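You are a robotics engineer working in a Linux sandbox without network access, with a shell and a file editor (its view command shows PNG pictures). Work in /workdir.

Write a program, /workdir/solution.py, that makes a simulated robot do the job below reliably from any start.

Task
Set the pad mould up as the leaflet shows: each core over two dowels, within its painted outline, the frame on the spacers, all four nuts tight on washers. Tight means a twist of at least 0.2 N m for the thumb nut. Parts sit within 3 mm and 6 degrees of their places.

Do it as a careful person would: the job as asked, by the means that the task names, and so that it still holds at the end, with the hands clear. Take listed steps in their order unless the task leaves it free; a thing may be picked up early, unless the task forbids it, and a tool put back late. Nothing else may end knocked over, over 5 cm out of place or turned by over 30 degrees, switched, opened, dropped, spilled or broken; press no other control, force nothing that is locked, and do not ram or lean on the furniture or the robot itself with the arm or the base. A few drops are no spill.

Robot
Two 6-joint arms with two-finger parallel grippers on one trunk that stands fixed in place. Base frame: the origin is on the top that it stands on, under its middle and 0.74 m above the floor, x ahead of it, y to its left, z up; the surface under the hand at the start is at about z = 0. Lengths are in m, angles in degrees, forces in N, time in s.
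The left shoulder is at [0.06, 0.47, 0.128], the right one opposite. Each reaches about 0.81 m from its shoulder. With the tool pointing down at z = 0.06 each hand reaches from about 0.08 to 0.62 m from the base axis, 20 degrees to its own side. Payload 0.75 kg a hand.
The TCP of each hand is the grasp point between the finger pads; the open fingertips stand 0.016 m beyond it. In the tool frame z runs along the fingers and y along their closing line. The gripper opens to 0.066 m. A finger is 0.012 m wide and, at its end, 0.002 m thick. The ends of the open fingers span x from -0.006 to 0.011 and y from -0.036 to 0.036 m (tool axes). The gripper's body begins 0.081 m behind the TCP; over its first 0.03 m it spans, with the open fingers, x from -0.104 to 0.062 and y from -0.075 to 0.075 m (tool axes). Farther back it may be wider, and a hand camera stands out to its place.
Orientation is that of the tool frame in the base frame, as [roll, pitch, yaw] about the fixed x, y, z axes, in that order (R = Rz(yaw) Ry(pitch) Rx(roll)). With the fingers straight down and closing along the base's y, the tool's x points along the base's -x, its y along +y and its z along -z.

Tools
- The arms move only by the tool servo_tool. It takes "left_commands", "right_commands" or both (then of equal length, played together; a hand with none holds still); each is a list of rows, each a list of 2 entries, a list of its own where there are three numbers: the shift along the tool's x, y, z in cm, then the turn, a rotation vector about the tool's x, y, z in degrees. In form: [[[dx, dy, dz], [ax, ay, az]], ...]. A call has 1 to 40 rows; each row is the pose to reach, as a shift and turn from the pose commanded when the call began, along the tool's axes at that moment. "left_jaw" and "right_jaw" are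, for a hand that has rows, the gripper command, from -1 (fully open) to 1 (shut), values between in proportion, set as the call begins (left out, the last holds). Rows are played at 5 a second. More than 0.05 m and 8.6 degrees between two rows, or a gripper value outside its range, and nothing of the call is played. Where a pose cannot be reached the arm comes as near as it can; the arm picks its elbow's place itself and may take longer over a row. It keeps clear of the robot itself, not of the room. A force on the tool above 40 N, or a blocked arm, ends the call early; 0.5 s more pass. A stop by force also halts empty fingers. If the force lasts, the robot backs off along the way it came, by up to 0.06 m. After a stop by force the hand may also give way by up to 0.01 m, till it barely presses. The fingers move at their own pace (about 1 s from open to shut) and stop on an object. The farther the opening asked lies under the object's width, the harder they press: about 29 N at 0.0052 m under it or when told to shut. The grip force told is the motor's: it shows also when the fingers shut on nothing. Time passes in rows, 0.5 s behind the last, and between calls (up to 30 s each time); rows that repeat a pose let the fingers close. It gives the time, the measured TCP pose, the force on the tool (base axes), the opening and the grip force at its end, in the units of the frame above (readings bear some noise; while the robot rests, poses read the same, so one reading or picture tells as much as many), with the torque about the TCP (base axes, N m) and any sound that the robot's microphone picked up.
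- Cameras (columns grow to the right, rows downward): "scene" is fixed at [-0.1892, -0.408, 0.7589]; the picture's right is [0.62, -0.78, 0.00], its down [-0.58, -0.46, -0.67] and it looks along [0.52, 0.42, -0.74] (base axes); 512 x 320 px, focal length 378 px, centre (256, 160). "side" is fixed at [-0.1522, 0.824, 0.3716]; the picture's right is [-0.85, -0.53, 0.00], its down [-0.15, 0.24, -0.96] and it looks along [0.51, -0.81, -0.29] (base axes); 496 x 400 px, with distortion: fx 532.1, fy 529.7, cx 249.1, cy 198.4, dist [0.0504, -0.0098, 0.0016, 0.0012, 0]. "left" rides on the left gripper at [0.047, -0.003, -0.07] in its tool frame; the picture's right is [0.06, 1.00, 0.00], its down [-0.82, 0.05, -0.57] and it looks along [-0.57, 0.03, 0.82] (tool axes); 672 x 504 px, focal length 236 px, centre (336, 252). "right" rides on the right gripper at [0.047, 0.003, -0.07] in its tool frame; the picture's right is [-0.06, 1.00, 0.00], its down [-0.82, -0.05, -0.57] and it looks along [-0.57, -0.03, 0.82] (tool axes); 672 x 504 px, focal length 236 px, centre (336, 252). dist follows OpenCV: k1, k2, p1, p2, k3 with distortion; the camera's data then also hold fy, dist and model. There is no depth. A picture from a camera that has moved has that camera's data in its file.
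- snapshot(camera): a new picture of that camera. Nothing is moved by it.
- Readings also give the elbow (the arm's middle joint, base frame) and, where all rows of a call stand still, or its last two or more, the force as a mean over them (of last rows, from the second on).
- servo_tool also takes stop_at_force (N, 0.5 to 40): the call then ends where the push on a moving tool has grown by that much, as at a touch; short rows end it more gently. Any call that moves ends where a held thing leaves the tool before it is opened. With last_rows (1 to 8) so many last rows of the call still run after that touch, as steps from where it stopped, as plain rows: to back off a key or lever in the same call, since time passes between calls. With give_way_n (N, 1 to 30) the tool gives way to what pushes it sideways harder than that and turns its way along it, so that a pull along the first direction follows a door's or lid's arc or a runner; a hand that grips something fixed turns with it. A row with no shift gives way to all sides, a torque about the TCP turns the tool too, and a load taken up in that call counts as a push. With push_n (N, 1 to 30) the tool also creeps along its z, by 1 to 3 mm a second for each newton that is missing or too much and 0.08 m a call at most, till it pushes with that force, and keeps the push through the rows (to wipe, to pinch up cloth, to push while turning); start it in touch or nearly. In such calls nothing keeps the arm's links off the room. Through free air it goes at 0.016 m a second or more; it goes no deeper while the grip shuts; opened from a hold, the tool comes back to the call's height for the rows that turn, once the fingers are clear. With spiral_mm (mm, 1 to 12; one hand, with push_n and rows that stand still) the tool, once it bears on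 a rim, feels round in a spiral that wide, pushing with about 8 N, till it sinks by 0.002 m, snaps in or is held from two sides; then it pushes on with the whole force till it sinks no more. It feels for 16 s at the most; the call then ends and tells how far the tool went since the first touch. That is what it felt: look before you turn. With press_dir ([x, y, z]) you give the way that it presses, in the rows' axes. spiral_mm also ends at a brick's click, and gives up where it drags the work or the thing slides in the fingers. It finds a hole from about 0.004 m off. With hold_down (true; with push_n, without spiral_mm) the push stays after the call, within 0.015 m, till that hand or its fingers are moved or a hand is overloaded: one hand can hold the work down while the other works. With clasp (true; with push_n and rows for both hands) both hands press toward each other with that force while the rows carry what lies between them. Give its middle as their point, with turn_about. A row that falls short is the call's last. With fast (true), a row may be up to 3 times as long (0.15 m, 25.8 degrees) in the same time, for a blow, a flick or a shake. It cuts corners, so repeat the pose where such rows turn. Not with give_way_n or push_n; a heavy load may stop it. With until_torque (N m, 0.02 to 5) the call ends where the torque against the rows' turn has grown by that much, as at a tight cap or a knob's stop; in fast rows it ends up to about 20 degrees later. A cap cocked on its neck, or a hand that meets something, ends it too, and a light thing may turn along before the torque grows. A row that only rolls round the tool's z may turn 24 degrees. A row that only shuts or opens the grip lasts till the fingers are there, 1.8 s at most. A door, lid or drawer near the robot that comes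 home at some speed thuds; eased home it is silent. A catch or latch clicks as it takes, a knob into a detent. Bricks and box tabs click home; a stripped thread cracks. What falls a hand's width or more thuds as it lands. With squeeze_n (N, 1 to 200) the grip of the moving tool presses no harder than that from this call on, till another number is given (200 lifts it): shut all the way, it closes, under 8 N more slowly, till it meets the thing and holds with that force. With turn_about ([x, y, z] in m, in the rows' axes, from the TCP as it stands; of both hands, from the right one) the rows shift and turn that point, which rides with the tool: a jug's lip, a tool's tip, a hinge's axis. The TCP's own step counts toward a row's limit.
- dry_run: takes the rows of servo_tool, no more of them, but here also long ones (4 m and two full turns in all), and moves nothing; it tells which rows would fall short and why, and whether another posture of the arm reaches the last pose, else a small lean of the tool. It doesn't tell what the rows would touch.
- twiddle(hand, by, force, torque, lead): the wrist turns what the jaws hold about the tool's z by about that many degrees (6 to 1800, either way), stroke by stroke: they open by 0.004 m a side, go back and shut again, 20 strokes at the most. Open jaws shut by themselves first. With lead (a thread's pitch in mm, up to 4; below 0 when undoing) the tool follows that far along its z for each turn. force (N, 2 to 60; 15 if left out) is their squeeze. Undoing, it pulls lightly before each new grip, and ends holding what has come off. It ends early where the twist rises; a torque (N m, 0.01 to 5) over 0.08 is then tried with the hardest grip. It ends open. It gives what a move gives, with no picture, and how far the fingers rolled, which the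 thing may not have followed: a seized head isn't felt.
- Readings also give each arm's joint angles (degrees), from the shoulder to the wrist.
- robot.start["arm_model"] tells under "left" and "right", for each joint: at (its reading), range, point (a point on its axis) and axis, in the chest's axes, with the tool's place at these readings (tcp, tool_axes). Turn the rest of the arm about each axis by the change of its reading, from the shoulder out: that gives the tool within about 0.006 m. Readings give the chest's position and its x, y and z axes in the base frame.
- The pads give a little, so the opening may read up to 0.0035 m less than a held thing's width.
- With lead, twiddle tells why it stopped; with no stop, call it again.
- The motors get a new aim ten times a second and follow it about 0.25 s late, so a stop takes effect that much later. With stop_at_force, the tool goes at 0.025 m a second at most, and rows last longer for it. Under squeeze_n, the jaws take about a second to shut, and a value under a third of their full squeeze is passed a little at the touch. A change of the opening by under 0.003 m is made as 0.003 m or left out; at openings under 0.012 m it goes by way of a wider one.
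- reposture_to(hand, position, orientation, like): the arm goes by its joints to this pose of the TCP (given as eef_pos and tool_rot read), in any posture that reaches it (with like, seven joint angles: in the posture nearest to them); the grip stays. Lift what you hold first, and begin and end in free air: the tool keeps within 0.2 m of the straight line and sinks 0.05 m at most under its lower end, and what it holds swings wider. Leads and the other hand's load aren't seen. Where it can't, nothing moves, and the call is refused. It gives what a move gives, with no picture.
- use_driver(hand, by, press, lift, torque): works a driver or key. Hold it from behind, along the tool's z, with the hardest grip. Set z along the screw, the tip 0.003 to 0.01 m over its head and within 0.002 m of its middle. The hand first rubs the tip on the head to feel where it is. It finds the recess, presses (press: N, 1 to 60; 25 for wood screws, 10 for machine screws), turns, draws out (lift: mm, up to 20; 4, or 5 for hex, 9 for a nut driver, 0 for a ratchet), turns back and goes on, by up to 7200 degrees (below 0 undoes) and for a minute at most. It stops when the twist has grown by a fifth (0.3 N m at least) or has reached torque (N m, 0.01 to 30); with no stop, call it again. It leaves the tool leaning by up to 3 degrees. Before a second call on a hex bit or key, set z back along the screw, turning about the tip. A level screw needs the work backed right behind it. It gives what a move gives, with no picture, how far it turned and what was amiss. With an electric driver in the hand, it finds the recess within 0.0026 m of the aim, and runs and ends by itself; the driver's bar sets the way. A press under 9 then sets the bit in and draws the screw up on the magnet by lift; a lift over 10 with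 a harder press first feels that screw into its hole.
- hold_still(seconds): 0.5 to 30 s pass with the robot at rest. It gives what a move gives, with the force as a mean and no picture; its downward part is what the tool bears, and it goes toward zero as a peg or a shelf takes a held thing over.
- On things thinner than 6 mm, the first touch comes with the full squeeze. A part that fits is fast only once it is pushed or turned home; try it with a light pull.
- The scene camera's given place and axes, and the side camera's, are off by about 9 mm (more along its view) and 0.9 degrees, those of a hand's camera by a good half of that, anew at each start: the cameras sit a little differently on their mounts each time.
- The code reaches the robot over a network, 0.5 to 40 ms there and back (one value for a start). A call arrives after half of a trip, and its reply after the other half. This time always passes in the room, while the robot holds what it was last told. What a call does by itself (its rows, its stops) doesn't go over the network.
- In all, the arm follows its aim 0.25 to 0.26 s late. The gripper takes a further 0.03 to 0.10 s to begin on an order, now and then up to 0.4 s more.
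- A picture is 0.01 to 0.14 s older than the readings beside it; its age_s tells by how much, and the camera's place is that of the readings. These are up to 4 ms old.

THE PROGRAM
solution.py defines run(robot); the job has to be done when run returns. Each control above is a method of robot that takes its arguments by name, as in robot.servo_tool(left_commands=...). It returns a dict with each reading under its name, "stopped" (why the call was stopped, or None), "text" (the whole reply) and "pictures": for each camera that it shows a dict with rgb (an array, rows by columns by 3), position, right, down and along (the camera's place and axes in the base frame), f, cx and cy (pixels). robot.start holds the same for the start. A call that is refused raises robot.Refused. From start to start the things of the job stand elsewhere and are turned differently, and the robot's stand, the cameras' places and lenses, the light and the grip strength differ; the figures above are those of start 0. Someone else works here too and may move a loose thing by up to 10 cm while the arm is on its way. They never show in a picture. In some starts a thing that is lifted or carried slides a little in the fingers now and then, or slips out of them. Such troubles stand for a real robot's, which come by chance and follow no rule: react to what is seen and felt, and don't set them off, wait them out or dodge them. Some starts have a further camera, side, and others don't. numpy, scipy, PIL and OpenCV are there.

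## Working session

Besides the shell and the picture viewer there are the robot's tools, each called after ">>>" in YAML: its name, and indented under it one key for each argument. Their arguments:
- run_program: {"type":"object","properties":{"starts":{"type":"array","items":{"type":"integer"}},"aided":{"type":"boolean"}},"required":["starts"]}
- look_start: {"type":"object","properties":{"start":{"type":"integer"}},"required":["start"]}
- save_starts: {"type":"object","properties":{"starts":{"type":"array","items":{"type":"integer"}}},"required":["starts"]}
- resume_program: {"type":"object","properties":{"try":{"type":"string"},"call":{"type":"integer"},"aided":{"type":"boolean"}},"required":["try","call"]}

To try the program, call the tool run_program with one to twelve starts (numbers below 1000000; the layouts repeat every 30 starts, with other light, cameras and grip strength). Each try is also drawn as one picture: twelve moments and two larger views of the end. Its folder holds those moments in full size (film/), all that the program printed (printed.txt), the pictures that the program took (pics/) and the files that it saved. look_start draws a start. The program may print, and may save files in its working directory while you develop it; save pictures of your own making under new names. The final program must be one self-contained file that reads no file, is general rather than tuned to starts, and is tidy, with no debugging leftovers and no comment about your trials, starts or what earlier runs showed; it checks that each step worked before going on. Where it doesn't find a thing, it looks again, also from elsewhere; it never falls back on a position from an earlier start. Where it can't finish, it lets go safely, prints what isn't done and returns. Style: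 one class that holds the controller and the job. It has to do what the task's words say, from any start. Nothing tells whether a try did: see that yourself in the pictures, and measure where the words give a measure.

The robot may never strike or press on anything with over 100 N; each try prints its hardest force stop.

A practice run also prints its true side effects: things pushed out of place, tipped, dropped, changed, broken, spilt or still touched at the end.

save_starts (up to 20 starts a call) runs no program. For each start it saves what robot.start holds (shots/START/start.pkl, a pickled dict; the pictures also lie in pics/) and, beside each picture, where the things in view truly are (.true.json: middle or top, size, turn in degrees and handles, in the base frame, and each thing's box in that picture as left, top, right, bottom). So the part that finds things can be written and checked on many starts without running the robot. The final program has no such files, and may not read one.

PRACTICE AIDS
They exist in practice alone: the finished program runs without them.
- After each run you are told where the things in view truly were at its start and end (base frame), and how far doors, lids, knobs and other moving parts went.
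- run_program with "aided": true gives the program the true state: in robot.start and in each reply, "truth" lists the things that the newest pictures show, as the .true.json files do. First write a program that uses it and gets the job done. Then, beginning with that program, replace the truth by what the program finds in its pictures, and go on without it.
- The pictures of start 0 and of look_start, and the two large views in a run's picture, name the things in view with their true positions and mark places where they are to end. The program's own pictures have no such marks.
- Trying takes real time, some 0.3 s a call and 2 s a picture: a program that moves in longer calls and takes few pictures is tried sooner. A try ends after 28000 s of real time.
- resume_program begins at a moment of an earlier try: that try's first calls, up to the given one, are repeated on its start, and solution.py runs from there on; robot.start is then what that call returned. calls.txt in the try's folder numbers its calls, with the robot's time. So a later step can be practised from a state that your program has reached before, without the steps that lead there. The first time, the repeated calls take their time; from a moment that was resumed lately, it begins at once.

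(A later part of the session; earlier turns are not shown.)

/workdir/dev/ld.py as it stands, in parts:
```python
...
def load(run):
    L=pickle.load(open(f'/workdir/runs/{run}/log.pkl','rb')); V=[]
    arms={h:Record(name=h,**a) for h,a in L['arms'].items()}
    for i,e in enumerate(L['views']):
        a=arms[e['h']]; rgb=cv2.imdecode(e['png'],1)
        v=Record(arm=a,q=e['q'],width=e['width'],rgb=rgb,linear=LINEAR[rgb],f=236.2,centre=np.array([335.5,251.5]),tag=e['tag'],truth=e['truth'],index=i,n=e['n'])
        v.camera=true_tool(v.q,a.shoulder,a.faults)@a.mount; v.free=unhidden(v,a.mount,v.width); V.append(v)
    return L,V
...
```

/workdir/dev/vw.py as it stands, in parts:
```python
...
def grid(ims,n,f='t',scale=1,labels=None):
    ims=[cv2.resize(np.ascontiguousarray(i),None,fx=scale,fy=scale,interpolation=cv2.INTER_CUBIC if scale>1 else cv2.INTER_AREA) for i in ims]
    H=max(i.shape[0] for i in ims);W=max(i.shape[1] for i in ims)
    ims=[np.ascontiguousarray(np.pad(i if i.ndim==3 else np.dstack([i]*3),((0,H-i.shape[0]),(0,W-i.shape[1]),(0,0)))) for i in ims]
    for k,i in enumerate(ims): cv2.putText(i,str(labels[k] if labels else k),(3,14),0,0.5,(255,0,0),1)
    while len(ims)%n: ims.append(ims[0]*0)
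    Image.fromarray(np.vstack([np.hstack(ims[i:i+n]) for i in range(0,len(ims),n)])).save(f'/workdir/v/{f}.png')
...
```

```bash
cd /workdir; cat src/b_vis.py src/c_things.py
```

```text
# ---------------------------------------------------------------------------------- pictures

GAMMA = 2.2
LINEAR = (np.arange(256, dtype=np.float32) / 255) ** GAMMA
BRIGHT, ANY = np.ones(3) / 3, np.zeros(3)


def project(view, P):
    """Pixels and depths of points of the base frame."""
    P = moved(inv(view.camera), P)
    return P[..., :2] / np.maximum(P[..., 2:], 1e-3) * view.f + view.centre, P[..., 2]


def on_plane(view, pixels, z):
    rays = (np.asarray(pixels, float) - view.centre) / view.f @ view.camera[:3, :2].T + view.camera[:3, 2]
    return view.camera[:3, 3] + rays * ((z - view.camera[2, 3]) / np.minimum(rays[..., 2:], -1e-3))


def sample(image, pixels):
    return cv2.remap(image, pixels.astype(np.float32), None, cv2.INTER_LINEAR, borderMode=cv2.BORDER_REPLICATE)


def in_sight(view, pixels, depth):
    u, v = np.moveaxis(np.clip(pixels, 0, np.array(view.free.shape[::-1]) - 1).astype(int), -1, 0)
    return view.free[v, u] & (depth > 0.02)


def outline(points, change=ANY, paint=0.0, closed=True):
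    """Edge points as rows: place, tangent, the colour's change towards the outside, half width.

    The inside lies to the left of the tangent. A half width makes it a bright painted line.
    """
    tangents = np.roll(points, -1, 0) - np.roll(points, 1, 0) if closed else np.gradient(points, axis=0)
    return np.c_[points, unit(tangents), np.tile(np.r_[change, paint], (len(points), 1))]


def line(a, b, change=ANY, spacing=4 * MM):
    n = max(2, int(norm(np.subtract(b, a)) / spacing))
    return outline(np.linspace(a, b, 2 * n + 1)[1::2], change, closed=False)


def circle(centre, radius, change=ANY, n=16):
    a = np.arange(n) * 2 * np.pi / n
    return outline(centre + radius * np.c_[np.cos(a), np.sin(a), 0 * a], change)


def rectangle(size, z, change=ANY, spacing=5 * MM):
    corners = np.array([(-1, -1), (1, -1), (1, 1), (-1, 1)]) * np.array(size[:2]) / 2
    return np.vstack([line([*corners[i - 1], z], [*corners[i], z], change, spacing) for i in range(4)])


def find_edges(view, T, edges, reach):
    """Looks across each edge point of a shape at pose T, up to reach pixels, for that edge."""
    pixels, depth = project(view, moved(T, edges[:, :3]))
    keep = in_sight(view, pixels, depth)
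    edges, pixels = edges[keep], pixels[keep]
    if not len(edges):
        return Record(points=edges[:, :3], normals=pixels, pixels=pixels, strength=depth[keep], total=0)
    along = unit(project(view, moved(T, edges[:, :3] + 1e-4 * edges[:, 3:6]))[0] - pixels)
    normals = along[:, ::-1] * [-1, 1]
    offsets = np.arange(-reach - 2.5, reach + 2.6, 0.5)

    def slope(shift):
        at = pixels[:, None] + (offsets + shift)[..., None] * normals[:, None]
        profile = sum(sample(view.linear, at + k * along[:, None]) for k in (-1, 0, 1)) / 3
        profile = cv2.GaussianBlur(profile, (7, 1), 1.2)
        rise = profile[:, 6:-2] - profile[:, 2:-6]
        signed = (rise * edges[:, None, 6:9]).sum(2)
        return np.where(edges[:, 6:9].any(1)[:, None], signed, norm(rise, axis=2) / 3 ** 0.5), profile

    score, profile = slope(0)
    if edges[:, 9].any():
        beside = project(view, moved(T, edges[:, :3] + np.cross(edges[:, 3:6], UP) * edges[:, 9:]))[0]
        half = np.maximum(np.abs(((beside - pixels) * normals).sum(1)), 1)[:, None]
        before, after = slope(-half)[0], -slope(half)[0]
        score = np.where(edges[:, 9:] > 0, (before + after) / 2 - 0.1 * np.abs(before - after), score)
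    offsets, rows = offsets[4:-4], np.arange(len(edges))
    seen = score * 255 / GAMMA * (profile[:, 4:-4].mean(2) + 0.004) ** (1 / GAMMA - 1)
    near = np.sqrt(np.maximum(seen, 0)) * np.exp(-0.5 * (offsets / (reach + 0.5)) ** 2)
    peaks = (score[:, 1:-1] >= score[:, :-2]) & (score[:, 1:-1] >= score[:, 2:])
    i = np.argmax(near[:, 1:-1] * peaks, 1) + 1
    a, b, c = score[rows, i - 1], score[rows, i], score[rows, i + 1]
    offset = offsets[i] + 0.25 * (a - c) / np.minimum(a - 2 * b + c, -1e-9)
    ok = peaks[rows, i - 1] & (seen[rows, i] > 3.5)
    return Record(points=edges[ok, :3], normals=normals[ok], pixels=(pixels + offset[:, None] * normals)[ok],
                  strength=seen[rows, i][ok], total=len(edges))


def fit(views, shape, start, spread, reaches=(6, 3, 2)):
    """The pose near start at which the shape's edges lie best on those in the views.

    shape gives its edges as seen from a place in its own axes; spread tells how far the pose may
    be off along and about these axes. share is the part of the edges in sight that were matched.
    """
    T, prior = start, np.diag(1 / np.asarray(spread, float) ** 2)
    for reach in reaches:
        found = [find_edges(view, T, shape((inv(T) @ view.camera)[:3, 3]), reach) for view in views]
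        strength = np.concatenate([edges.strength for edges in found])
        for k in range(4):
            misses, slopes = [], []
            for view, edges in zip(views, found):
                M = inv(view.camera) @ T
                P = moved(M, edges.points)
                ray = P[:, :2] / P[:, 2:]
                misses.append(((edges.pixels - view.centre - view.f * ray) * edges.normals).sum(1))
                push = np.c_[edges.normals, -(edges.normals * ray).sum(1)] * view.f / P[:, 2:] @ M[:3, :3]
                slopes.append(np.c_[push, np.cross(edges.points, push)])
            miss, J = np.concatenate(misses), np.vstack(slopes)
            weight = np.minimum(strength / 12, 1) / (1 + (miss / max(0.7, reach * 0.6 ** (k + 1))) ** 2) ** 2
            information = J.T @ (J * weight[:, None])
            pull = J.T @ (weight * miss) - prior @ twist(inv(start) @ T)
            T = T @ step(np.linalg.solve(information + prior, pull))
    total = sum(edges.total for edges in found)
    good = np.abs(miss) < 0.7
    return Record(pose=T, information=information, count=good.sum(), share=good.sum() / max(total, 1), total=total,
                  score=(np.minimum(strength / 12, 1) * np.exp(-(miss / 0.7) ** 2)).sum() / max(total, 1))


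def top_view(view, region, z, size):
    """The picture laid on the plane at height z: its colours, what is in sight, the cells' places."""
    x, y = np.meshgrid(np.arange(region[0], region[1], size), np.arange(region[2], region[3], size))
    places = np.dstack([x, y, 0 * x + z])
    pixels, depth = project(view, places)
    return sample(view.rgb, pixels).astype(np.float32), in_sight(view, pixels, depth), places


def search(view, edges, z, region, slack=2, count=5, size=2 * MM):
    """The likeliest level poses, within the region, of a flat shape at height z."""
    margin = norm(edges[:, :2], axis=1).max() + size
    image, free, places = top_view(view, np.array(region) + np.array([-1, 1, -1, 1]) * margin, z, size / 2)
    image = cv2.GaussianBlur(image, (0, 0), 1)
    dx, dy = cv2.Sobel(image, cv2.CV_32F, 1, 0) / 4, cv2.Sobel(image, cv2.CV_32F, 0, 1) / 4
    xx, yy, xy = (dx * dx).mean(2), (dy * dy).mean(2), (dx * dy).mean(2)
    strength = np.clip(np.sqrt(xx + yy) / 10 - 0.3, 0, 1) * free
    direction = np.arctan2(2 * xy, xx - yy)
    spot = cv2.getStructuringElement(cv2.MORPH_ELLIPSE, (4 * slack + 1, 4 * slack + 1))
    layers = []
    for k in range(12):
        layer = (strength * np.maximum(np.cos(direction - k * np.pi / 6), 0) ** 4).astype(np.float32)
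        layer = cv2.GaussianBlur(cv2.dilate(layer, spot), (0, 0), slack + 1)
        layers.append((layer - 0.7 * cv2.blur(layer, (31, 31)))[::2, ::2].copy())
    rim = int(margin / size)
    rows, columns = np.array(layers[0].shape) - 2 * rim
    edges, found = edges[::max(1, len(edges) // 80)], []
    for yaw in np.arange(0, 2 * np.pi, (slack + 1) * size / margin):
        cells = np.round(edges[:, :3] @ about(2, yaw).T / size).astype(int) + rim
        kinds = np.round((np.arctan2(edges[:, 4], edges[:, 3]) + yaw) / (np.pi / 12) + 6).astype(int) % 12
        total = sum(layers[k][v:v + rows, u:u + columns] for (u, v, _), k in zip(cells, kinds))
        for _ in range(2):
            _, best, _, (u, v) = cv2.minMaxLoc(total)
            found.append((best, flat(*places[2 * (v + rim), 2 * (u + rim)], yaw)))
            cv2.circle(total, (u, v), rim // 2, 0, -1)
    poses = []
    for _, T in sorted(found, key=lambda item: -item[0]):
        if len(poses) < count and all(norm(twist(inv(T) @ other) / ([margin / 5] * 3 + [0.3] * 3)) > 1 for other in poses):
            poses.append(T)
    return poses


def finger_edges(width):
    """The straight edges of both fingers that the hand's camera sees against the background."""
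    lines = np.array([[(8.89, 2.18, 13.28), (14.46, 14.53, -14.6)], [(2, 0, 14.81), (6, 0, 14.79)],
                      [(-24.16, 6.31, -48.02), (-1.97, 0.08, 12.7)]]) * MM + [0, width / 2, 0]
    return np.vstack([line(*(ends * [1, side, 1])[::-side], BRIGHT, 1.4 * MM) for side in (-1, 1) for ends in lines])


def unhidden(view, mount, width):
    """The pixels that the fingers leave free."""
    shape = np.array([(-35, 9, -75), (-0.8, -0.3, 16), (8.3, -0.3, 16), (15.1, 16, -18), (16, 60, -38),
                      (14, 90, -50), (-35, 90, -100)]) * MM + [0, width / 2, 0]
    hidden = np.zeros(view.rgb.shape[:2], np.uint8)
    for side in (-1, 1):
        pixels = project(view, moved(view.camera @ inv(mount), shape * [1, side, 1]))[0]
        cv2.fillPoly(hidden, [np.clip(pixels, -9000, 9000).astype(np.int32)], 1)
    hidden[[0, -1]] = hidden[:, [0, -1]] = 1
    return cv2.dilate(hidden, np.ones((7, 7), np.uint8)) == 0


def silhouette(cloud, eye, change=ANY, n=48):
    """The edge points of a convex body, given by points on its surface, as seen from the eye."""
    ahead = unit(cloud.mean(0) - eye)
    right = unit(np.cross(ahead, np.eye(3)[np.argmin(np.abs(ahead))]))
    seen = (cloud - eye) @ np.c_[right, np.cross(ahead, right), ahead]
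    seen = seen[:, :2] / seen[:, 2:]
    hull = cv2.convexHull(seen.astype(np.float32), clockwise=True, returnPoints=False)[:, 0]
    hull = np.r_[hull, hull[0]]
    length = np.r_[0, np.cumsum(norm(np.diff(seen[hull], axis=0), axis=1))]
    at = (np.arange(n) + 0.5) / n * length[-1]
    points, before, after = (np.stack([np.interp(at + d, length, c, period=length[-1]) for c in cloud[hull].T], 1)
                             for d in np.array([0, -0.3, 0.3]) * length[-1] / n)
    return np.c_[points, unit(after - before), np.tile(np.r_[change, 0], (n, 1))]


# ---------------------------------------------------------------------------------- the things

def smooth_loop(points, z, n=96):
    loop = np.fft.irfft(np.fft.rfft(points, axis=0), n, axis=0) * n / len(points) * MM
    return np.c_[loop, np.full(n, z)]


def mirrored(loop):
    return loop[::-1] * [-1, 1, 1]


BASE_SIZE = np.array([240, 140, 22]) * MM
PAINTED = smooth_loop([
    (-40.87, 51.59), (-51.47, 49.23), (-60.55, 43.46), (-67.71, 35.41), (-72.59, 25.85), (-75.11, 15.46),
    (-75.42, 4.79), (-73.87, -5.65), (-70.77, -15.81), (-66.44, -25.45), (-61.08, -34.43), (-54.75, -42.61),
    (-46.31, -49.89), (-37.21, -50.58), (-31.47, -42.2), (-28.58, -32.06), (-26.39, -21.92), (-24.43, -11.4),
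    (-22.73, -0.97), (-21.38, 9.61), (-20.7, 20.09), (-21.22, 30.64), (-24.04, 40.77), (-30.74, 48.72)], 0.6 * MM)
HOLES = np.array([(-47, 24, 0), (-45, -18, 0), (47, 24, 0), (45, -18, 0)]) * MM
STUDS = np.array([(-102, -52, 0), (102, 52, 0), (102, -52, 0), (-102, 52, 0)]) * MM
BASE_EDGES = np.vstack([outline(PAINTED, BRIGHT, 0.8 * MM), outline(mirrored(PAINTED), BRIGHT, 0.8 * MM),
                        rectangle(BASE_SIZE, 0)] + [circle(hole, 5.5 * MM, BRIGHT) for hole in HOLES])
```

```bash
cd /workdir; cat src/d_job.py; cat solution.py; cat dev/dbg.py dev/ld.py dev/vw.py dev/tr.py dev/mk.sh
```

```text
# ---------------------------------------------------------------------------------- the job

class Trouble(Exception):
    """A step went wrong."""


class MouldSetter:
    """Drives both arms and does the job."""

    def __init__(self, robot):
        self.robot = robot
        self.left, self.right = self.arms = [self.new_arm(name) for name in ("left", "right")]
        self.read(robot.start)
        for arm in self.arms:
            arm.aim = forward(arm.q, arm.shoulder)
        self.base = None
        self.marks = []
        self.fixtures = {"table": block(pose([0, 0, -1]), (4, 4, 1)),
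                         "pole": block(pose([-0.01, 0, 0]), (0.12, 0.12, 0.6), round=True),
                         "leaflet": block(pose([0.45, 0.1, 0], about(1, 30 * DEG)) @ pose([0.1, 0, 0]), (0.2, 0.6, 0.3))}

    def new_arm(self, name):
        start = self.robot.start
        return Record(name=name, side=1 if name == "left" else -1,
                      shoulder=np.add(start["arm_model"][name]["point"][1], start["chest position"]),
                      mount=CAMERA_MOUNT[name], faults=np.zeros(len(FAULT_SPREAD)), load=None,
                      lag=np.c_[np.zeros(6), JOINT_PLAY], lag_spread=np.tile(np.diag([0.5, 0.1]) ** 2, (6, 1, 1)))

    # ------------------------------------------------------------------------------ moving

    def read(self, reply):
        self.reply = reply
        for arm in self.arms:
            axes = Rotation.from_euler("xyz", reply[arm.name + "_tool_rot"], degrees=True).as_matrix()
            arm.q = backward(pose(reply[arm.name + "_eef_pos"], axes), arm.shoulder)
            arm.width = reply[arm.name + "_width"]

    def tool(self, arm, q=None):
        return true_tool(arm.q if q is None else q, arm.shoulder, arm.faults)

    def joints(self, arm, T):
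        return joints_for(T, arm.shoulder, arm.faults)

    def send(self, arm, aims, **options):
        """Plays commanded tool poses, one a row. Tells whether all of them ran."""
        for first in range(0, len(aims), 40):
            part = aims[first:first + 40]
            rows = (twist(inv(arm.aim) @ part).reshape(-1, 2, 3) * [[100], [1 / DEG]]).tolist()
            self.read(self.robot.servo_tool(**{arm.name + "_commands": rows}, **options))
            arm.aim = part[-1]
            if self.reply["stopped"] or "out of reach" in self.reply["text"]:
                self.stop = self.reply["stopped"] or "out of reach"
                self.anchor(arm)
                return False
        return True

    def anchor(self, arm):
        """Makes the commanded pose known again, after a call that has changed it by itself."""
        arm.aim = forward(arm.q + arm.lag[:, 0], arm.shoulder)
        try:
            self.read(self.robot.reposture_to(
                hand=arm.name, position=arm.aim[:3, 3].tolist(), like=self.reply[arm.name + "_joint angles"],
                orientation=Rotation.from_matrix(arm.aim[:3, :3]).as_euler("xyz", degrees=True).tolist()))
        except self.robot.Refused:
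            pass

    def drive(self, arm, path, press=0.0, rest=0):
        """Follows a path of joint angles, leading each joint by its sag and by its friction's play.

        press is a downward force that is built up along the way.
        """
        begin = arm.q
        steps = np.diff(path, axis=0, prepend=[begin])
        sense = np.clip(steps / (np.abs(steps).max(1, keepdims=True) + 1e-9)
                        * np.abs(path[-1] - begin).max() / (0.08 * DEG), -1, 1)
        aims = path + arm.lag[:, 0] + arm.lag[:, 1] * sense
        if press:
            rise = (self.tool(arm, path[-1] + 1e-4 * np.eye(6))[:, 2, 3] - self.tool(arm, path[-1])[2, 3]) / 1e-4
            aims -= np.linspace(0, press, len(path) + 1)[1:, None] * rise / JOINT_STIFFNESS
        aims = forward(np.vstack([aims] + [aims[-1]] * rest), arm.shoulder)
        done = self.send(arm, aims)
        return done, begin

    def learn_lag(self, arm, begin, sense):
        """Updates each joint's sag and play from where a free move has left it."""
        travelled = (arm.q - begin) / DEG
        lag = backward(arm.aim, arm.shoulder) - arm.q
        for j in range(6):
            spread = arm.lag_spread[j]
            spread[0, 0] += min(0.03 + 0.03 * norm(travelled), 0.5) ** 2
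            if abs(travelled[j]) > 0.15 and abs(sense[j]) > 0.5:
                h = np.array([1, np.sign(sense[j])])
                gain = spread @ h / (h @ spread @ h + min(0.06 + 0.01 * abs(travelled[j]), 0.2) ** 2)
                arm.lag[j] += gain * (lag[j] - h @ arm.lag[j])
                spread -= np.outer(gain, h @ spread)
            else:
                arm.lag[j, 0] = np.clip(arm.lag[j, 0], lag[j] - arm.lag[j, 1], lag[j] + arm.lag[j, 1])

    def follow(self, arm, path, rest=0):
        """A move through free air."""
        done, begin = self.drive(arm, path, rest=rest)
        if not done:
            raise Trouble(f"the {arm.name} arm stopped: {self.stop}")
        self.learn_lag(arm, begin, np.sign(path[-1] - (path[-2] if len(path) > 1 else begin)))

    def paced(self, arm, path, speed):
        """Points along a path of joint angles, one a row, that start and end gently."""
        T = forward(path, arm.shoulder)
        hops = twist(inv(T[:-1]) @ T[1:])
        rows = np.maximum(norm(hops[:, :3], axis=1) / (0.2 * speed), norm(hops[:, 3:], axis=1) / (min(speed, 0.16) * 45 * DEG))
        rows = np.r_[0, np.cumsum(rows + 1e-9)]
        n = int(np.ceil(rows[-1] + min(rows[-1], 2)))
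        beat = np.minimum(np.minimum(np.arange(n) + 1, n - np.arange(n)), 2) - 0.5
        beat = np.minimum(beat, 1) * np.where(np.arange(n) == n - 1, 0.6, 1)
        at = np.cumsum(beat) / beat.sum() * rows[-1]
        return np.stack([np.interp(at, rows, joint) for joint in path.T], 1)

    def straight(self, arm, goal):
        """Joint angles along the straight line from the tool to a pose."""
        T = self.tool(arm)
        return self.joints(arm, T @ step(np.linspace(0, 1, 12)[:, None] * twist(inv(T) @ goal)))

    def glide(self, arm, goal, speed=0.08, rest=0):
        self.follow(arm, self.paced(arm, self.straight(arm, goal), speed), rest)

    def settle(self, arm, goal, tolerance=0.6 * MM, point=(0, 0, 0), tries=5):
        """Nudges the arm till a point of the tool is level with its place at the goal. Gives the miss."""
        for k in range(tries + 1):
            miss = moved(self.tool(arm), point) - moved(goal, point)
            if k == tries or (norm(miss[:2]) < tolerance and abs(miss[2]) < 2 * tolerance):
                return miss
            self.glide(arm, goal, 0.02, rest=1)

    def grip(self, arm, width, **options):
        jaw = {arm.name + "_jaw": float(np.clip(1 - 2 * width / FULL_OPEN, -1, 1))}
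        self.send(arm, arm.aim[None], **jaw, **options)

    def obstacles(self, ignore=()):
        return list(self.fixtures.values())

    def clearance(self, T, spheres, blocks):
        """The least gap between spheres that ride with the tool, at each pose T, and the blocks."""
        centres = moved(T, spheres[:, :3])
        low, high = centres.min((0, 1)) - 0.08, centres.max((0, 1)) + 0.08
        gap = np.full(len(T), 0.04)
        for solid in blocks:
            extent = np.abs(solid.pose[:3, :3]) @ solid.half
            if (solid.pose[:3, 3] + extent > low).all() and (solid.pose[:3, 3] - extent < high).all():
                gap = np.minimum(gap, (distance_to(solid, centres) - spheres[:, 3]).min(1))
        return gap

    def travel(self, arm, goal, speed=0.16):
        """Goes to a pose by the lowest arch that keeps the hand and its load clear of everything."""
        end, spheres, blocks = self.joints(arm, goal), hand_spheres(arm.width), self.obstacles()
        if arm.load is not None:
            spheres = np.vstack([spheres, arm.load.spheres])
        s, options = np.linspace(0, 1, 41), []
        for height in (0, 0.03, 0.06, 0.1, 0.15):
            ramp = 0.25 if height else 0
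            across = np.clip((s - 0.6 * ramp) / (1 - 1.2 * ramp), 0, 1)
            path = arm.q + across[:, None] * (end - arm.q)
            arch = height * np.minimum(np.minimum(s, 1 - s) / 0.25, 1)
            T = forward(path, arm.shoulder)
            span = norm(T[:, :3, 3] - HAND * T[:, :3, 2] - arm.shoulder, axis=1)
            tip = arch / span * np.clip((span - 0.3) / 0.2, 0, 1)
            rest = arch / FOREARM * np.clip((0.5 - span) / 0.2, 0, 1)
            path[1:-1] = limited(path + np.c_[0 * s, -tip, -rest, 0 * s, tip + rest, 0 * s])[1:-1]
            gap = self.clearance(self.tool(arm, path), spheres, blocks)
            wanted = np.minimum(np.minimum(gap[0] - 2 * MM + 0.05 * s, gap[-1] - 2 * MM + 0.05 * (1 - s)), 0.022)
            options.append(((gap - wanted).min(), path))
            if options[-1][0] >= 0:
                break
        self.follow(arm, self.paced(arm, max(options, key=lambda option: option[0])[1], speed), rest=1)

    def park(self, arm):
        self.travel(arm, pose([0.37, arm.side * 0.41, 0.16], pointing(0, 0)))

    # ------------------------------------------------------------------------------ looking

    def view_of(self, arm, picture):
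        view = Record(arm=arm, q=arm.q, width=arm.width, rgb=picture["rgb"], linear=LINEAR[picture["rgb"]],
                      f=picture["f"], centre=np.array([picture["cx"], picture["cy"]]) - 0.5)
        return self.placed(view)

    def placed(self, view):
        view.camera = self.tool(view.arm, view.q) @ view.arm.mount
        view.free = unhidden(view, view.arm.mount, view.width)
        return view

    def look(self, arm):
        return self.view_of(arm, self.robot.snapshot(camera=arm.name)["pictures"][arm.name])

    def facing(self, arm, point, distance, axes):
        """Tool poses with these axes that show the point in the free part of the picture."""
        ray = arm.mount[:3, :3] @ unit(np.array([0, -0.58, 1]))
        return pose(point - axes @ (arm.mount[:3, 3] + distance * ray), axes)

    def find_mount(self, arm, views):
        """Finds where the camera sits on the hand, from the outline of the open fingers."""
        nominal = CAMERA_MOUNT[arm.name]
        edges = finger_edges(FULL_OPEN)
        edges[:, :3], edges[:, 3:6] = moved(inv(nominal), edges[:, :3]), edges[:, 3:6] @ nominal[:3, :3]
        rgb = np.mean([view.rgb for view in views], 0).astype(np.uint8)
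        view = Record(rgb=rgb, linear=LINEAR[rgb], f=views[0].f, centre=views[0].centre, camera=np.eye(4),
                      free=np.pad(np.ones(np.array(rgb.shape[:2]) - 8, bool), 4))
        shade = cv2.GaussianBlur(np.minimum(view.linear.mean(2) ** (1 / GAMMA), 0.3), (0, 0), 2)
        shifts, few = np.mgrid[-16:17, -16:17, -16:17].reshape(3, -1).T[::2] * MM, edges[::3]
        normals = unit(project(view, few[:, :3] + 1e-4 * few[:, 3:6])[0] - project(view, few[:, :3])[0])[:, ::-1] * [-1, 1]
        pixels = project(view, few[:, :3] + shifts[:, None])[0]
        score = (sample(shade, pixels + 3 * normals) - sample(shade, pixels - 3 * normals)).sum(1)
        fits = []
        for _ in range(4):
            shift = shifts[np.argmax(score)]
            score[norm(shifts - shift, axis=1) < 4 * MM] = -np.inf
            fits.append(fit([view], lambda eye: edges, pose(shift), [5 * MM] * 3 + [0.5 * DEG] * 3, (6, 4, 3, 2, 2)))
        arm.mount = nominal @ inv(max(fits, key=lambda found: found.score).pose)

    def find_flat(self, view, edges, guess, z, region, loose):
        """A flat thing's pose in one view: near the guess if it is there, else anywhere in the region."""
        spread = [0.03] * 3 + [0.2] * 3 if loose else [0.01, 0.01, 3 * MM, 0.01, 0.01, 0.1]
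        if guess is not None:
            found = fit([view], lambda eye: edges, guess, spread, (8, 5, 3, 2))
            if found.count > 60 and found.share > 0.75:
                return found
        fits = [fit([view], lambda eye: edges, T, spread, (12, 8, 5, 3, 2, 2))
                for T in search(view, edges, z, region, 3 if loose else 2)]
        return max((found for found in fits if found.count > 100 and found.share > 0.7),
                   key=lambda found: found.count, default=None)

    def mark(self, view, thing, found):
        """Notes a sighting of a level thing, for the arms' calibration."""
        spread = inv(found.information + np.diag([1e2] * 3 + [1] * 3)) * 0.3 + np.diag([0.4 * MM] * 3 + [0.1 * DEG] * 3) ** 2
        self.marks.append(Record(arm=view.arm, q=view.q, thing=thing, seen=inv(view.camera) @ found.pose,
                                 weight=inv(np.linalg.cholesky(spread))))

    def calibrate(self):
        """Fits the faults of both arms' readings, and the places of the things sighted, to the sightings."""
        things = list({id(mark.thing): mark.thing for mark in self.marks}.values())
        n, sets = len(FAULT_SPREAD), []
        for k, arm in enumerate(self.arms):
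            marks = [mark for mark in self.marks if mark.arm is arm]
            if marks:
                sets.append((k, arm, np.array([m.q for m in marks]), np.array([arm.mount @ m.seen for m in marks]),
                             np.array([m.weight for m in marks]),
                             [[thing is m.thing for thing in things].index(True) for m in marks]))

        def places(x):
            x = x[2 * n:].reshape(-1, 3) * 0.01
            return pose(np.c_[x[:, :2], [thing.pose[2, 3] for thing in things]], about(2, x[:, 2] * 10))

        def misfit(x):
            T, misses = places(x), [x[:2 * n]]
            for k, arm, q, seen, weight, index in sets:
                tool = true_tool(q, arm.shoulder, x[k * n:k * n + n] * FAULT_SPREAD)
                miss = (weight @ twist(inv(tool @ seen) @ T[index])[..., None])[..., 0]
                misses.append((miss / (1 + (miss ** 2).sum(1, keepdims=True) / 50) ** 0.4).ravel())
            return np.concatenate(misses)

        x = np.concatenate([arm.faults / FAULT_SPREAD for arm in self.arms]
                           + [[*thing.pose[:2, 3] / 0.01, heading(thing.pose) * 10] for thing in things])
        x = least_squares(misfit, x, method="lm", ftol=1e-4).x
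        for k, arm in enumerate(self.arms):
            arm.faults = x[k * n:k * n + n] * FAULT_SPREAD
        for thing, T in zip(things, places(x)):
            thing.pose = T

    def sight_base(self, view, loose):
        guess = self.base.pose if self.base else None
        found = self.find_flat(view, BASE_EDGES, guess, BASE_SIZE[2], (0.05, 0.5, -0.15, 0.3), loose)
        if found:
            T = found.pose
            if guess is None or (not loose and norm(twist(inv(guess) @ T)[[0, 1, 5]] * [1, 1, 0.1]) > 0.012):
                self.base = Record(pose=flat(*T[:2, 3], BASE_SIZE[2], heading(T)))
            self.mark(view, self.base, found)
            self.calibrate()
        return found

    def tour(self, arm, count):
        """Looks at the base from postures that differ widely, to calibrate the arm."""
        yaw, tilt, side = np.array(np.meshgrid(np.arange(0, 360, 20), [-30, -15, 0, 15, 30], [-22, 0, 22])).reshape(3, -1) * DEG
        axes = pointing(yaw, tilt) @ about(0, side)
        poses = np.concatenate([self.facing(arm, self.base.pose[:3, 3], d, axes) for d in (0.2, 0.26)])
        q = self.joints(arm, poses)
        good = within_reach(q, 4 * DEG) & (q[:, 2] > 36 * DEG) & (q[:, 4] > 30 * DEG) & (np.abs(q[:, 5]) < 125 * DEG)
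        good &= self.clearance(poses, hand_spheres(FULL_OPEN), self.obstacles()) > 0.035
        poses, q = poses[good], q[good] * [2, 2, 1.5, 1, 1, 0.6]
        chosen = [int(np.argmax(poses[:, 2, 3] - 0.5 * poses[:, 2, 2] - 0.1 * np.abs(q[:, 5])))]
        while len(chosen) < count:
            chosen.append(int(np.argmax(norm(q[:, None] - q[chosen], axis=2).min(1))))
        here, views = chosen[0], []
        while chosen:
            here = min(chosen, key=lambda k: norm(q[k] - q[here]))
            chosen.remove(here)
            self.travel(arm, poses[here])
            views.append(self.look(arm))
            self.sight_base(views[-1], sum(mark.arm is arm for mark in self.marks) < 3)
        return views

    def get_bearings(self):
        first = [self.view_of(arm, self.robot.start["pictures"][arm.name]) for arm in self.arms]
        for view in first:
            self.find_mount(view.arm, [view])
        self.park(self.right)
        if not self.sight_base(self.placed(first[0]), True):
            raise Trouble("the mould base wasn't found")
        self.views = []
        for arm, view in zip(self.arms, first):
            views = self.tour(arm, 8)
            self.find_mount(arm, views + [view])
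            self.calibrate()
            self.park(arm)
            self.views += views
import sys; sys.path.insert(0,'/workdir/dev')
from dbg import *
def run(robot):
    J=Debug(robot)
    try:
        J.tag='tour'; J.get_bearings()
        for a in J.arms: print(a.name,sum(m.arm is a for m in J.marks),a.faults[:6]/DEG)
        th={t['name']:t for t in robot.start['truth']}
        print(J.base.pose[:3,3]*1000,heading(J.base.pose)/DEG,th['mould base']['centre'],th['mould base']['yaw'])
        a=J.left
        for name in ('left pad core','right pad core','clamp frame'):
            J.tag=name; c=np.array(th[name]['centre'])*[1,1,0]+[0,0,.015]
            yaw,tilt=np.array(np.meshgrid(np.arange(-180,180,45),[-35,0,25])).reshape(2,-1)*DEG
            P=J.facing(a,c,.16 if 'core' in name else .2,pointing(yaw,tilt)); q=J.joints(a,P)
            ok=within_reach(q,2*DEG)&(J.clearance(P,hand_spheres(FULL_OPEN),J.obstacles())>.035)
            I=np.where(ok)[0]; I=I[np.argsort(q[I,5])][::2]
            for i in I: J.travel(a,P[i]); J.look(a)
        J.tag='leaf'
        for y in (.25,.05): J.travel(a,pose([.36,y,.2],pointing(0,-15*DEG))); J.look(a)
        J.park(a); a=J.right; J.tag='parts'
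        for x,y,yaw in ((.42,-.28,0),(.42,-.1,0),(.32,-.08,0),(.32,-.28,0),(.22,-.22,0),(.2,-.08,0),(.25,-.08,90),(.25,-.2,90),(.3,-.3,90),(.4,-.3,90),(.4,-.2,90),(.4,-.08,90)):
            J.travel(a,J.tool(a,limited(J.joints(a,pose([x,y,.13],pointing(yaw*DEG,10*DEG)))))); J.look(a)
        J.park(a)
        a=J.left; J.tag='push'; J.grip(a,0)
        B=J.base.pose; c=B[:3,3]
        n=min([B[:3,:3]@v for v in ([.12,0,0],[-.12,0,0],[0,.07,0],[0,-.07,0])],key=lambda v:unit(v)@[.6,-.8,0]); d=-unit(n)
        p=(c+n-.02*d)*[1,1,0]+[0,0,.022]; R=pointing(np.arctan2(d[1],d[0])+np.pi/2,0)
        J.travel(a,pose(p+[0,0,.08],R)); J.glide(a,pose(p,R)); A=a.aim
        for k in range(1,9):
            J.send(a,np.array([shifted(A,d*(k*.012-.006)),shifted(A,d*k*.012)])); print(k,(J.tool(a)[:3,3]-p)*1000,J.reply['left_wrist_force'])
        J.send(a,np.array([shifted(A,d*.06),shifted(A,d*.03),A,shifted(A,[0,0,.04]),shifted(A,[0,0,.08])])); J.park(a)
    finally: J.save()
"""debug wrapper: logs calls and views"""
import pickle, time, sys
from job import *
np.set_printoptions(precision=2,suppress=True,linewidth=170)
class Spy:
    def __init__(s,robot): s._r=robot; s.start=robot.start; s.Refused=robot.Refused; s.n=0; s.t=0; s.truth=None; s.press=None
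    def __getattr__(s,name):
        f=getattr(s._r,name)
        def g(**kw):
            t=time.time(); r=f(**kw); s.t+=time.time()-t; s.n+=1; s.truth=r.get('truth',s.truth)
            for l in r.get('text','').split('\n'):
                if 'hardest press' in l and l!=s.press: s.press=l; print(s.n,l)
                if 'sound' in l or 'heard' in l or 'out of reach' in l: print(s.n,l)
            if r.get('stopped'): print(s.n,name,'STOPPED',r['stopped'])
            return r
        return g
class Debug(MouldSetter):
    def __init__(s,robot):
        s.logv=[]; s.moves=[]; s.tag=''; s.t0=time.time(); super().__init__(Spy(robot))
    def look(s,arm):
        v=super().look(arm); s.logv.append(dict(h=arm.name,q=v.q,width=v.width,camera=v.camera,tag=s.tag,n=s.robot.n,truth=s.robot.truth,png=cv2.imencode('.png',v.rgb)[1])); v.index=len(s.logv)-1; return v
    def follow(s,arm,path,rest=0):
        b=arm.q; super().follow(arm,path,rest)
        s.moves.append(dict(h=arm.name,begin=b,want=path[-1],got=arm.q,aim=backward(arm.aim,arm.shoulder),lag=arm.lag.copy(),n=len(path),tag=s.tag,miss=s.tool(arm)[:3,3]-s.tool(arm,path[-1])[:3,3]))
    def save(s,**extra):
        pickle.dump(dict(views=s.logv,moves=s.moves,arms={a.name:dict(faults=a.faults,mount=a.mount,shoulder=a.shoulder) for a in s.arms},base=s.base.pose if s.base else None,truth=s.robot.start.get('truth'),**extra),open('log.pkl','wb'))
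        print('calls',s.robot.n,'sim',s.reply['time_s'],'real %.0f in calls %.0f'%(time.time()-s.t0,s.robot.t))
from dbg import *; from vw import grid, plot
def load(run):
    L=pickle.load(open(f'/workdir/runs/{run}/log.pkl','rb')); V=[]
    arms={h:Record(name=h,**a) for h,a in L['arms'].items()}
    for i,e in enumerate(L['views']):
        a=arms[e['h']]; rgb=cv2.imdecode(e['png'],1)
        v=Record(arm=a,q=e['q'],width=e['width'],rgb=rgb,linear=LINEAR[rgb],f=236.2,centre=np.array([335.5,251.5]),tag=e['tag'],truth=e['truth'],index=i,n=e['n'])
        v.camera=true_tool(v.q,a.shoulder,a.faults)@a.mount; v.free=unhidden(v,a.mount,v.width); V.append(v)
    return L,V
def rect(v,T,xr,yr,res,z=0,gam=.7,lines=.01):
    x,y=np.meshgrid(np.arange(*xr,res),np.arange(yr[1],yr[0],-res)); p,d=project(v,moved(T,np.dstack([x,y,0*x+z])))
    im=cv2.remap(v.rgb,p.astype('f4'),None,cv2.INTER_CUBIC); im=(255*(im/255)**gam).astype(np.uint8)
    if lines:
      for a in np.arange(np.ceil(xr[0]/lines)*lines,xr[1],lines):
        for b in np.arange(np.ceil(yr[0]/lines)*lines,yr[1],lines):
            cv2.circle(im,(int(round((a-xr[0])/res)),int(round((yr[1]-b)/res))),1 if abs(a)>1e-6 and abs(b)>1e-6 else 2,(255,0,0),-1)
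    return im
def overlay(v,items,s=2,box=None,gam=.8):
    im=cv2.resize((255*(v.rgb/255)**gam).astype(np.uint8),None,fx=s,fy=s,interpolation=cv2.INTER_CUBIC)
    for k,(T,E) in enumerate(items):
        if callable(E): E=E((inv(T)@v.camera)[:3,3])
        p,d=project(v,moved(T,E[:,:3]))
        for u in p[(d>.01)&(np.abs(p).max(1)<2000)]: cv2.circle(im,tuple(np.round((u+.5)*s-.5).astype(int)),1 if s>2 else 0,[(255,0,0),(0,255,255),(255,255,0),(255,0,255)][k%4],-1)
    if box is not None:
        c,r=box; c=np.round(project(v,np.array(c))[0]*s).astype(int); im=cv2.getRectSubPix(im,(2*r*s,2*r*s),tuple(map(float,c)))
    return im
import pickle, numpy as np, cv2
from PIL import Image
def load(run): return pickle.load(open(f'/workdir/runs/{run}/log.pkl','rb'))
def pics(run,cam=None,tag=None): return [e for e in load(run)['log'] if e['kind']=='pic' and cam in(None,e['cam']) and tag in (None,e['tag'])]
def grid(ims,n,f='t',scale=1,labels=None):
    ims=[cv2.resize(np.ascontiguousarray(i),None,fx=scale,fy=scale,interpolation=cv2.INTER_CUBIC if scale>1 else cv2.INTER_AREA) for i in ims]
    H=max(i.shape[0] for i in ims);W=max(i.shape[1] for i in ims)
    ims=[np.ascontiguousarray(np.pad(i if i.ndim==3 else np.dstack([i]*3),((0,H-i.shape[0]),(0,W-i.shape[1]),(0,0)))) for i in ims]
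    for k,i in enumerate(ims): cv2.putText(i,str(labels[k] if labels else k),(3,14),0,0.5,(255,0,0),1)
    while len(ims)%n: ims.append(ims[0]*0)
    Image.fromarray(np.vstack([np.hstack(ims[i:i+n]) for i in range(0,len(ims),n)])).save(f'/workdir/v/{f}.png')
def plot(series,W=430,H=330,title=''):
    im=np.full((H,W,3),255,np.uint8); X=np.concatenate([s[0] for s in series]);Y=np.concatenate([s[1] for s in series])
    x0,x1,y0,y1=X.min(),X.max()+1e-9,Y.min(),Y.max()+1e-9
    f=lambda x,y:(int(45+(x-x0)/(x1-x0)*(W-55)),int(H-25-(y-y0)/(y1-y0)*(H-50)))
    for y in np.linspace(y0,y1,5): cv2.line(im,f(x0,y),f(x1,y),(225,225,225)); cv2.putText(im,'%.2f'%y,(0,f(x0,y)[1]+4),0,.38,(0,0,0))
    for x in np.linspace(x0,x1,5): cv2.line(im,f(x,y0),f(x,y1),(225,225,225)); cv2.putText(im,'%.2f'%x,(f(x,y0)[0]-22,H-8),0,.38,(0,0,0))
    for s,c in zip(series,[(200,0,0),(0,140,0),(0,0,220),(180,120,0),(150,0,150),(0,150,150)]*9):
        P=[f(a,b) for a,b in zip(s[0],s[1])]
        for p in P: cv2.circle(im,p,2,c,-1)
        if len(s)<3:
            for a,b in zip(P,P[1:]): cv2.line(im,a,b,c)
    cv2.putText(im,title,(60,14),0,.45,(0,0,0)); return im
import pickle, numpy as np, json
def truth(s):
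    d=pickle.load(open(f'/workdir/shots/{s}/start.pkl','rb')); th={}
    for c in d['pictures']:
        for t in json.load(open(f'/workdir/shots/{s}/pics/000_{c}.true.json'))['things']: th[(t['name'],tuple(t['centre']))]=t
    return d,list(th.values())
cd /workdir/src; cat [a-z]_*.py > ../dev/job.py
```

View /workdir/start0/pics/000_scene.png

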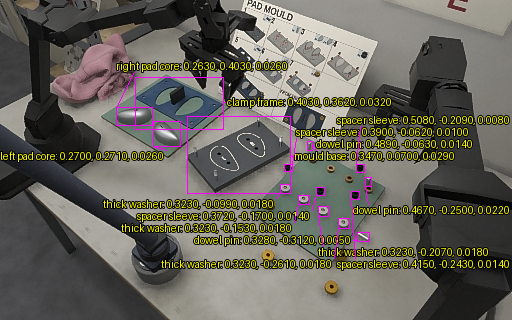

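```bash
cd /workdir/dev; cat c1.py; cat > m1.py <<'E'
from ld import *
L,V=load('011_start0')
print([(i,v.tag) for i,v in enumerate(V) if v.tag in('clamp frame','leaf')])
for t in L['truth']: print(t)
F=[v for v in V if v.tag=='clamp frame']
grid([(255*(v.rgb/255)**.8).astype(np.uint8) for v in F[:4]]+[v.rgb for v in V if v.tag=='leaf'],2,scale=1)
E
python m1.py
```

```text
from ld import *
from scipy.optimize import least_squares
C0=np.array([-47.5,0.2,0])*MM
nrm=np.cross(outline(PAINTED)[:,3:6],UP)
def cloud(p,left=True):
    foot=(PAINTED-nrm*p[0]*MM-C0)*[1,1,0]; c=np.array([p[1],p[2],0])*MM
    Z=np.array([0,6,12,18,23,27,30,33,35,36.]); S=np.r_[1,p[3:12]]
    P=np.vstack([c+(foot-c)*s+[0,0,z*MM] for z,s in zip(Z,S)])
    return P if left else P*[-1,1,1]
GREEN=ANY
if __name__=='__main__':
  p=np.r_[1.7,-1,12,1,1,1,.95,.86,.74,.55,.35,.1]; sets=[]
  for run in('011_start15','011_start0'):
    L,V=load(run); th={t['name']:t for t in L['truth']}
    for nm in('left pad core','right pad core'):
        t=th[nm]; sets.append(Record(V=[v for v in V if v.tag==nm],left=nm[0]=='l',T=flat(*t['centre'][:2],.008,t['yaw']*DEG),t=t))
  for s in sets:
    s.T=max([fit(s.V,lambda e:silhouette(cloud(p,s.left),e,GREEN,80),s.T@flat(0,0,0,a),[.01,.01,1e-6,1e-6,1e-6,.2],(12,8,5,3)) for a in(0,np.pi)],key=lambda r:r.score).pose
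    print((s.T[:3,3]-s.t['centre'])*1000,heading(s.T)/DEG-s.t['yaw']); s.Ts=[s.T]*len(s.V)
  for it,reach in enumerate((4,3,3,2,2,2,2,2)):
    obs=[]
    for s in sets:
        s.T=fit(s.V,lambda e:silhouette(cloud(p,s.left),e,GREEN,80),s.T,[.01,.01,1e-6,1e-6,1e-6,.2],(reach,)).pose
        for k,v in enumerate(s.V):
            r=fit([v],lambda e:silhouette(cloud(p,s.left),e,GREEN,80),s.T,[.0001,.0001,.00005,.0005,.0005,.001],(reach,)); s.Ts[k]=r.pose
            e=find_edges(v,r.pose,silhouette(cloud(p,s.left),(inv(r.pose)@v.camera)[:3,3],GREEN,80),reach); obs.append((v,r.pose,s.left,e))
    def res(p):
        out=[]
        for v,T,left,e in obs:
            u=project(v,moved(T,cloud(p,left)))[0]; out.append((e.pixels*e.normals).sum(1)-(u@e.normals.T).max(0))
        return np.r_[np.concatenate(out),np.diff(np.r_[1,p[3:10]],2)*10,(p[-1]-.1)*10]
    r=least_squares(res,p,loss='cauchy',f_scale=.4); p=r.x; print(p.round(3).tolist(),np.median(np.abs(r.fun)))
  c=cloud(p); print(c.min(0)*1000,c.max(0)*1000)
  grid([overlay(v,[(T,lambda e:silhouette(cloud(p,left),e,n=80))],3,(T[:3,3]+[0,0,.015],110)) for v,T,left,e in obs[::4]],4,scale=.72)
[(33, 'clamp frame'), (34, 'clamp frame'), (35, 'clamp frame'), (36, 'clamp frame'), (37, 'clamp frame'), (38, 'clamp frame'), (39, 'clamp frame'), (40, 'clamp frame'), (41, 'clamp frame'), (42, 'leaf'), (43, 'leaf')]
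{'name': 'mould base', 'centre': [0.347, 0.07, 0.029], 'size': [0.24, 0.14, 0.057], 'yaw': -15.0, 'tilt': 0, 'foot_top_z': [0.0, 0.057]}
{'name': 'left pad core', 'centre': [0.27, 0.271, 0.026], 'size': [0.051, 0.1, 0.036], 'yaw': -7.0, 'tilt': 0, 'foot_top_z': [0.008, 0.044]}
{'name': 'right pad core', 'centre': [0.263, 0.403, 0.026], 'size': [0.051, 0.1, 0.036], 'yaw': -132.0, 'tilt': 0, 'foot_top_z': [0.008, 0.044]}
{'name': 'clamp frame', 'centre': [0.403, 0.362, 0.032], 'size': [0.24, 0.14, 0.047], 'yaw': -88.0, 'tilt': 0, 'foot_top_z': [0.008, 0.055]}
{'name': 'dowel pin', 'centre': [0.489, -0.063, 0.014], 'size': [0.01, 0.01, 0.027], 'yaw': 48.0, 'tilt': 0, 'foot_top_z': [0.0, 0.027]}
{'name': 'spacer sleeve', 'centre': [0.39, -0.062, 0.01], 'size': [0.017, 0.017, 0.012], 'yaw': 51.0, 'tilt': 34, 'foot_top_z': [-0.002, 0.021]}
{'name': 'thick washer', 'centre': [0.323, -0.099, 0.018], 'size': [0.023, 0.023, 0.006], 'yaw': 90.0, 'tilt': 0, 'foot_top_z': [0.015, 0.021]}
{'name': 'dowel pin', 'centre': [0.467, -0.25, 0.022], 'size': [0.01, 0.01, 0.027], 'yaw': 172.0, 'tilt': 0, 'foot_top_z': [0.008, 0.035]}
{'name': 'spacer sleeve', 'centre': [0.372, -0.17, 0.014], 'size': [0.017, 0.017, 0.012], 'yaw': -11.0, 'tilt': 0, 'foot_top_z': [0.008, 0.02]}
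{'name': 'thick washer', 'centre': [0.323, -0.153, 0.018], 'size': [0.023, 0.023, 0.006], 'yaw': 90.0, 'tilt': 0, 'foot_top_z': [0.015, 0.021]}
{'name': 'dowel pin', 'centre': [0.328, -0.312, 0.005], 'size': [0.01, 0.01, 0.027], 'yaw': 0.0, 'tilt': 90, 'foot_top_z': [-0.002, 0.011]}
{'name': 'spacer sleeve', 'centre': [0.508, -0.209, 0.008], 'size': [0.017, 0.017, 0.012], 'yaw': 104.0, 'tilt': 90, 'foot_top_z': [-0.003, 0.019]}
{'name': 'thick washer', 'centre': [0.323, -0.207, 0.018], 'size': [0.023, 0.023, 0.006], 'yaw': 90.0, 'tilt': 0, 'foot_top_z': [0.015, 0.021]}
{'name': 'dowel pin', 'centre': [0.497, -0.136, 0.014], 'size': [0.01, 0.01, 0.027], 'yaw': 52.0, 'tilt': 0, 'foot_top_z': [0.0, 0.027]}
{'name': 'spacer sleeve', 'centre': [0.415, -0.243, 0.014], 'size': [0.017, 0.017, 0.012], 'yaw': 110.0, 'tilt': 0, 'foot_top_z': [0.008, 0.02]}
{'name': 'thick washer', 'centre': [0.323, -0.261, 0.018], 'size': [0.023, 0.023, 0.006], 'yaw': 90.0, 'tilt': 0, 'foot_top_z': [0.015, 0.021]}
```

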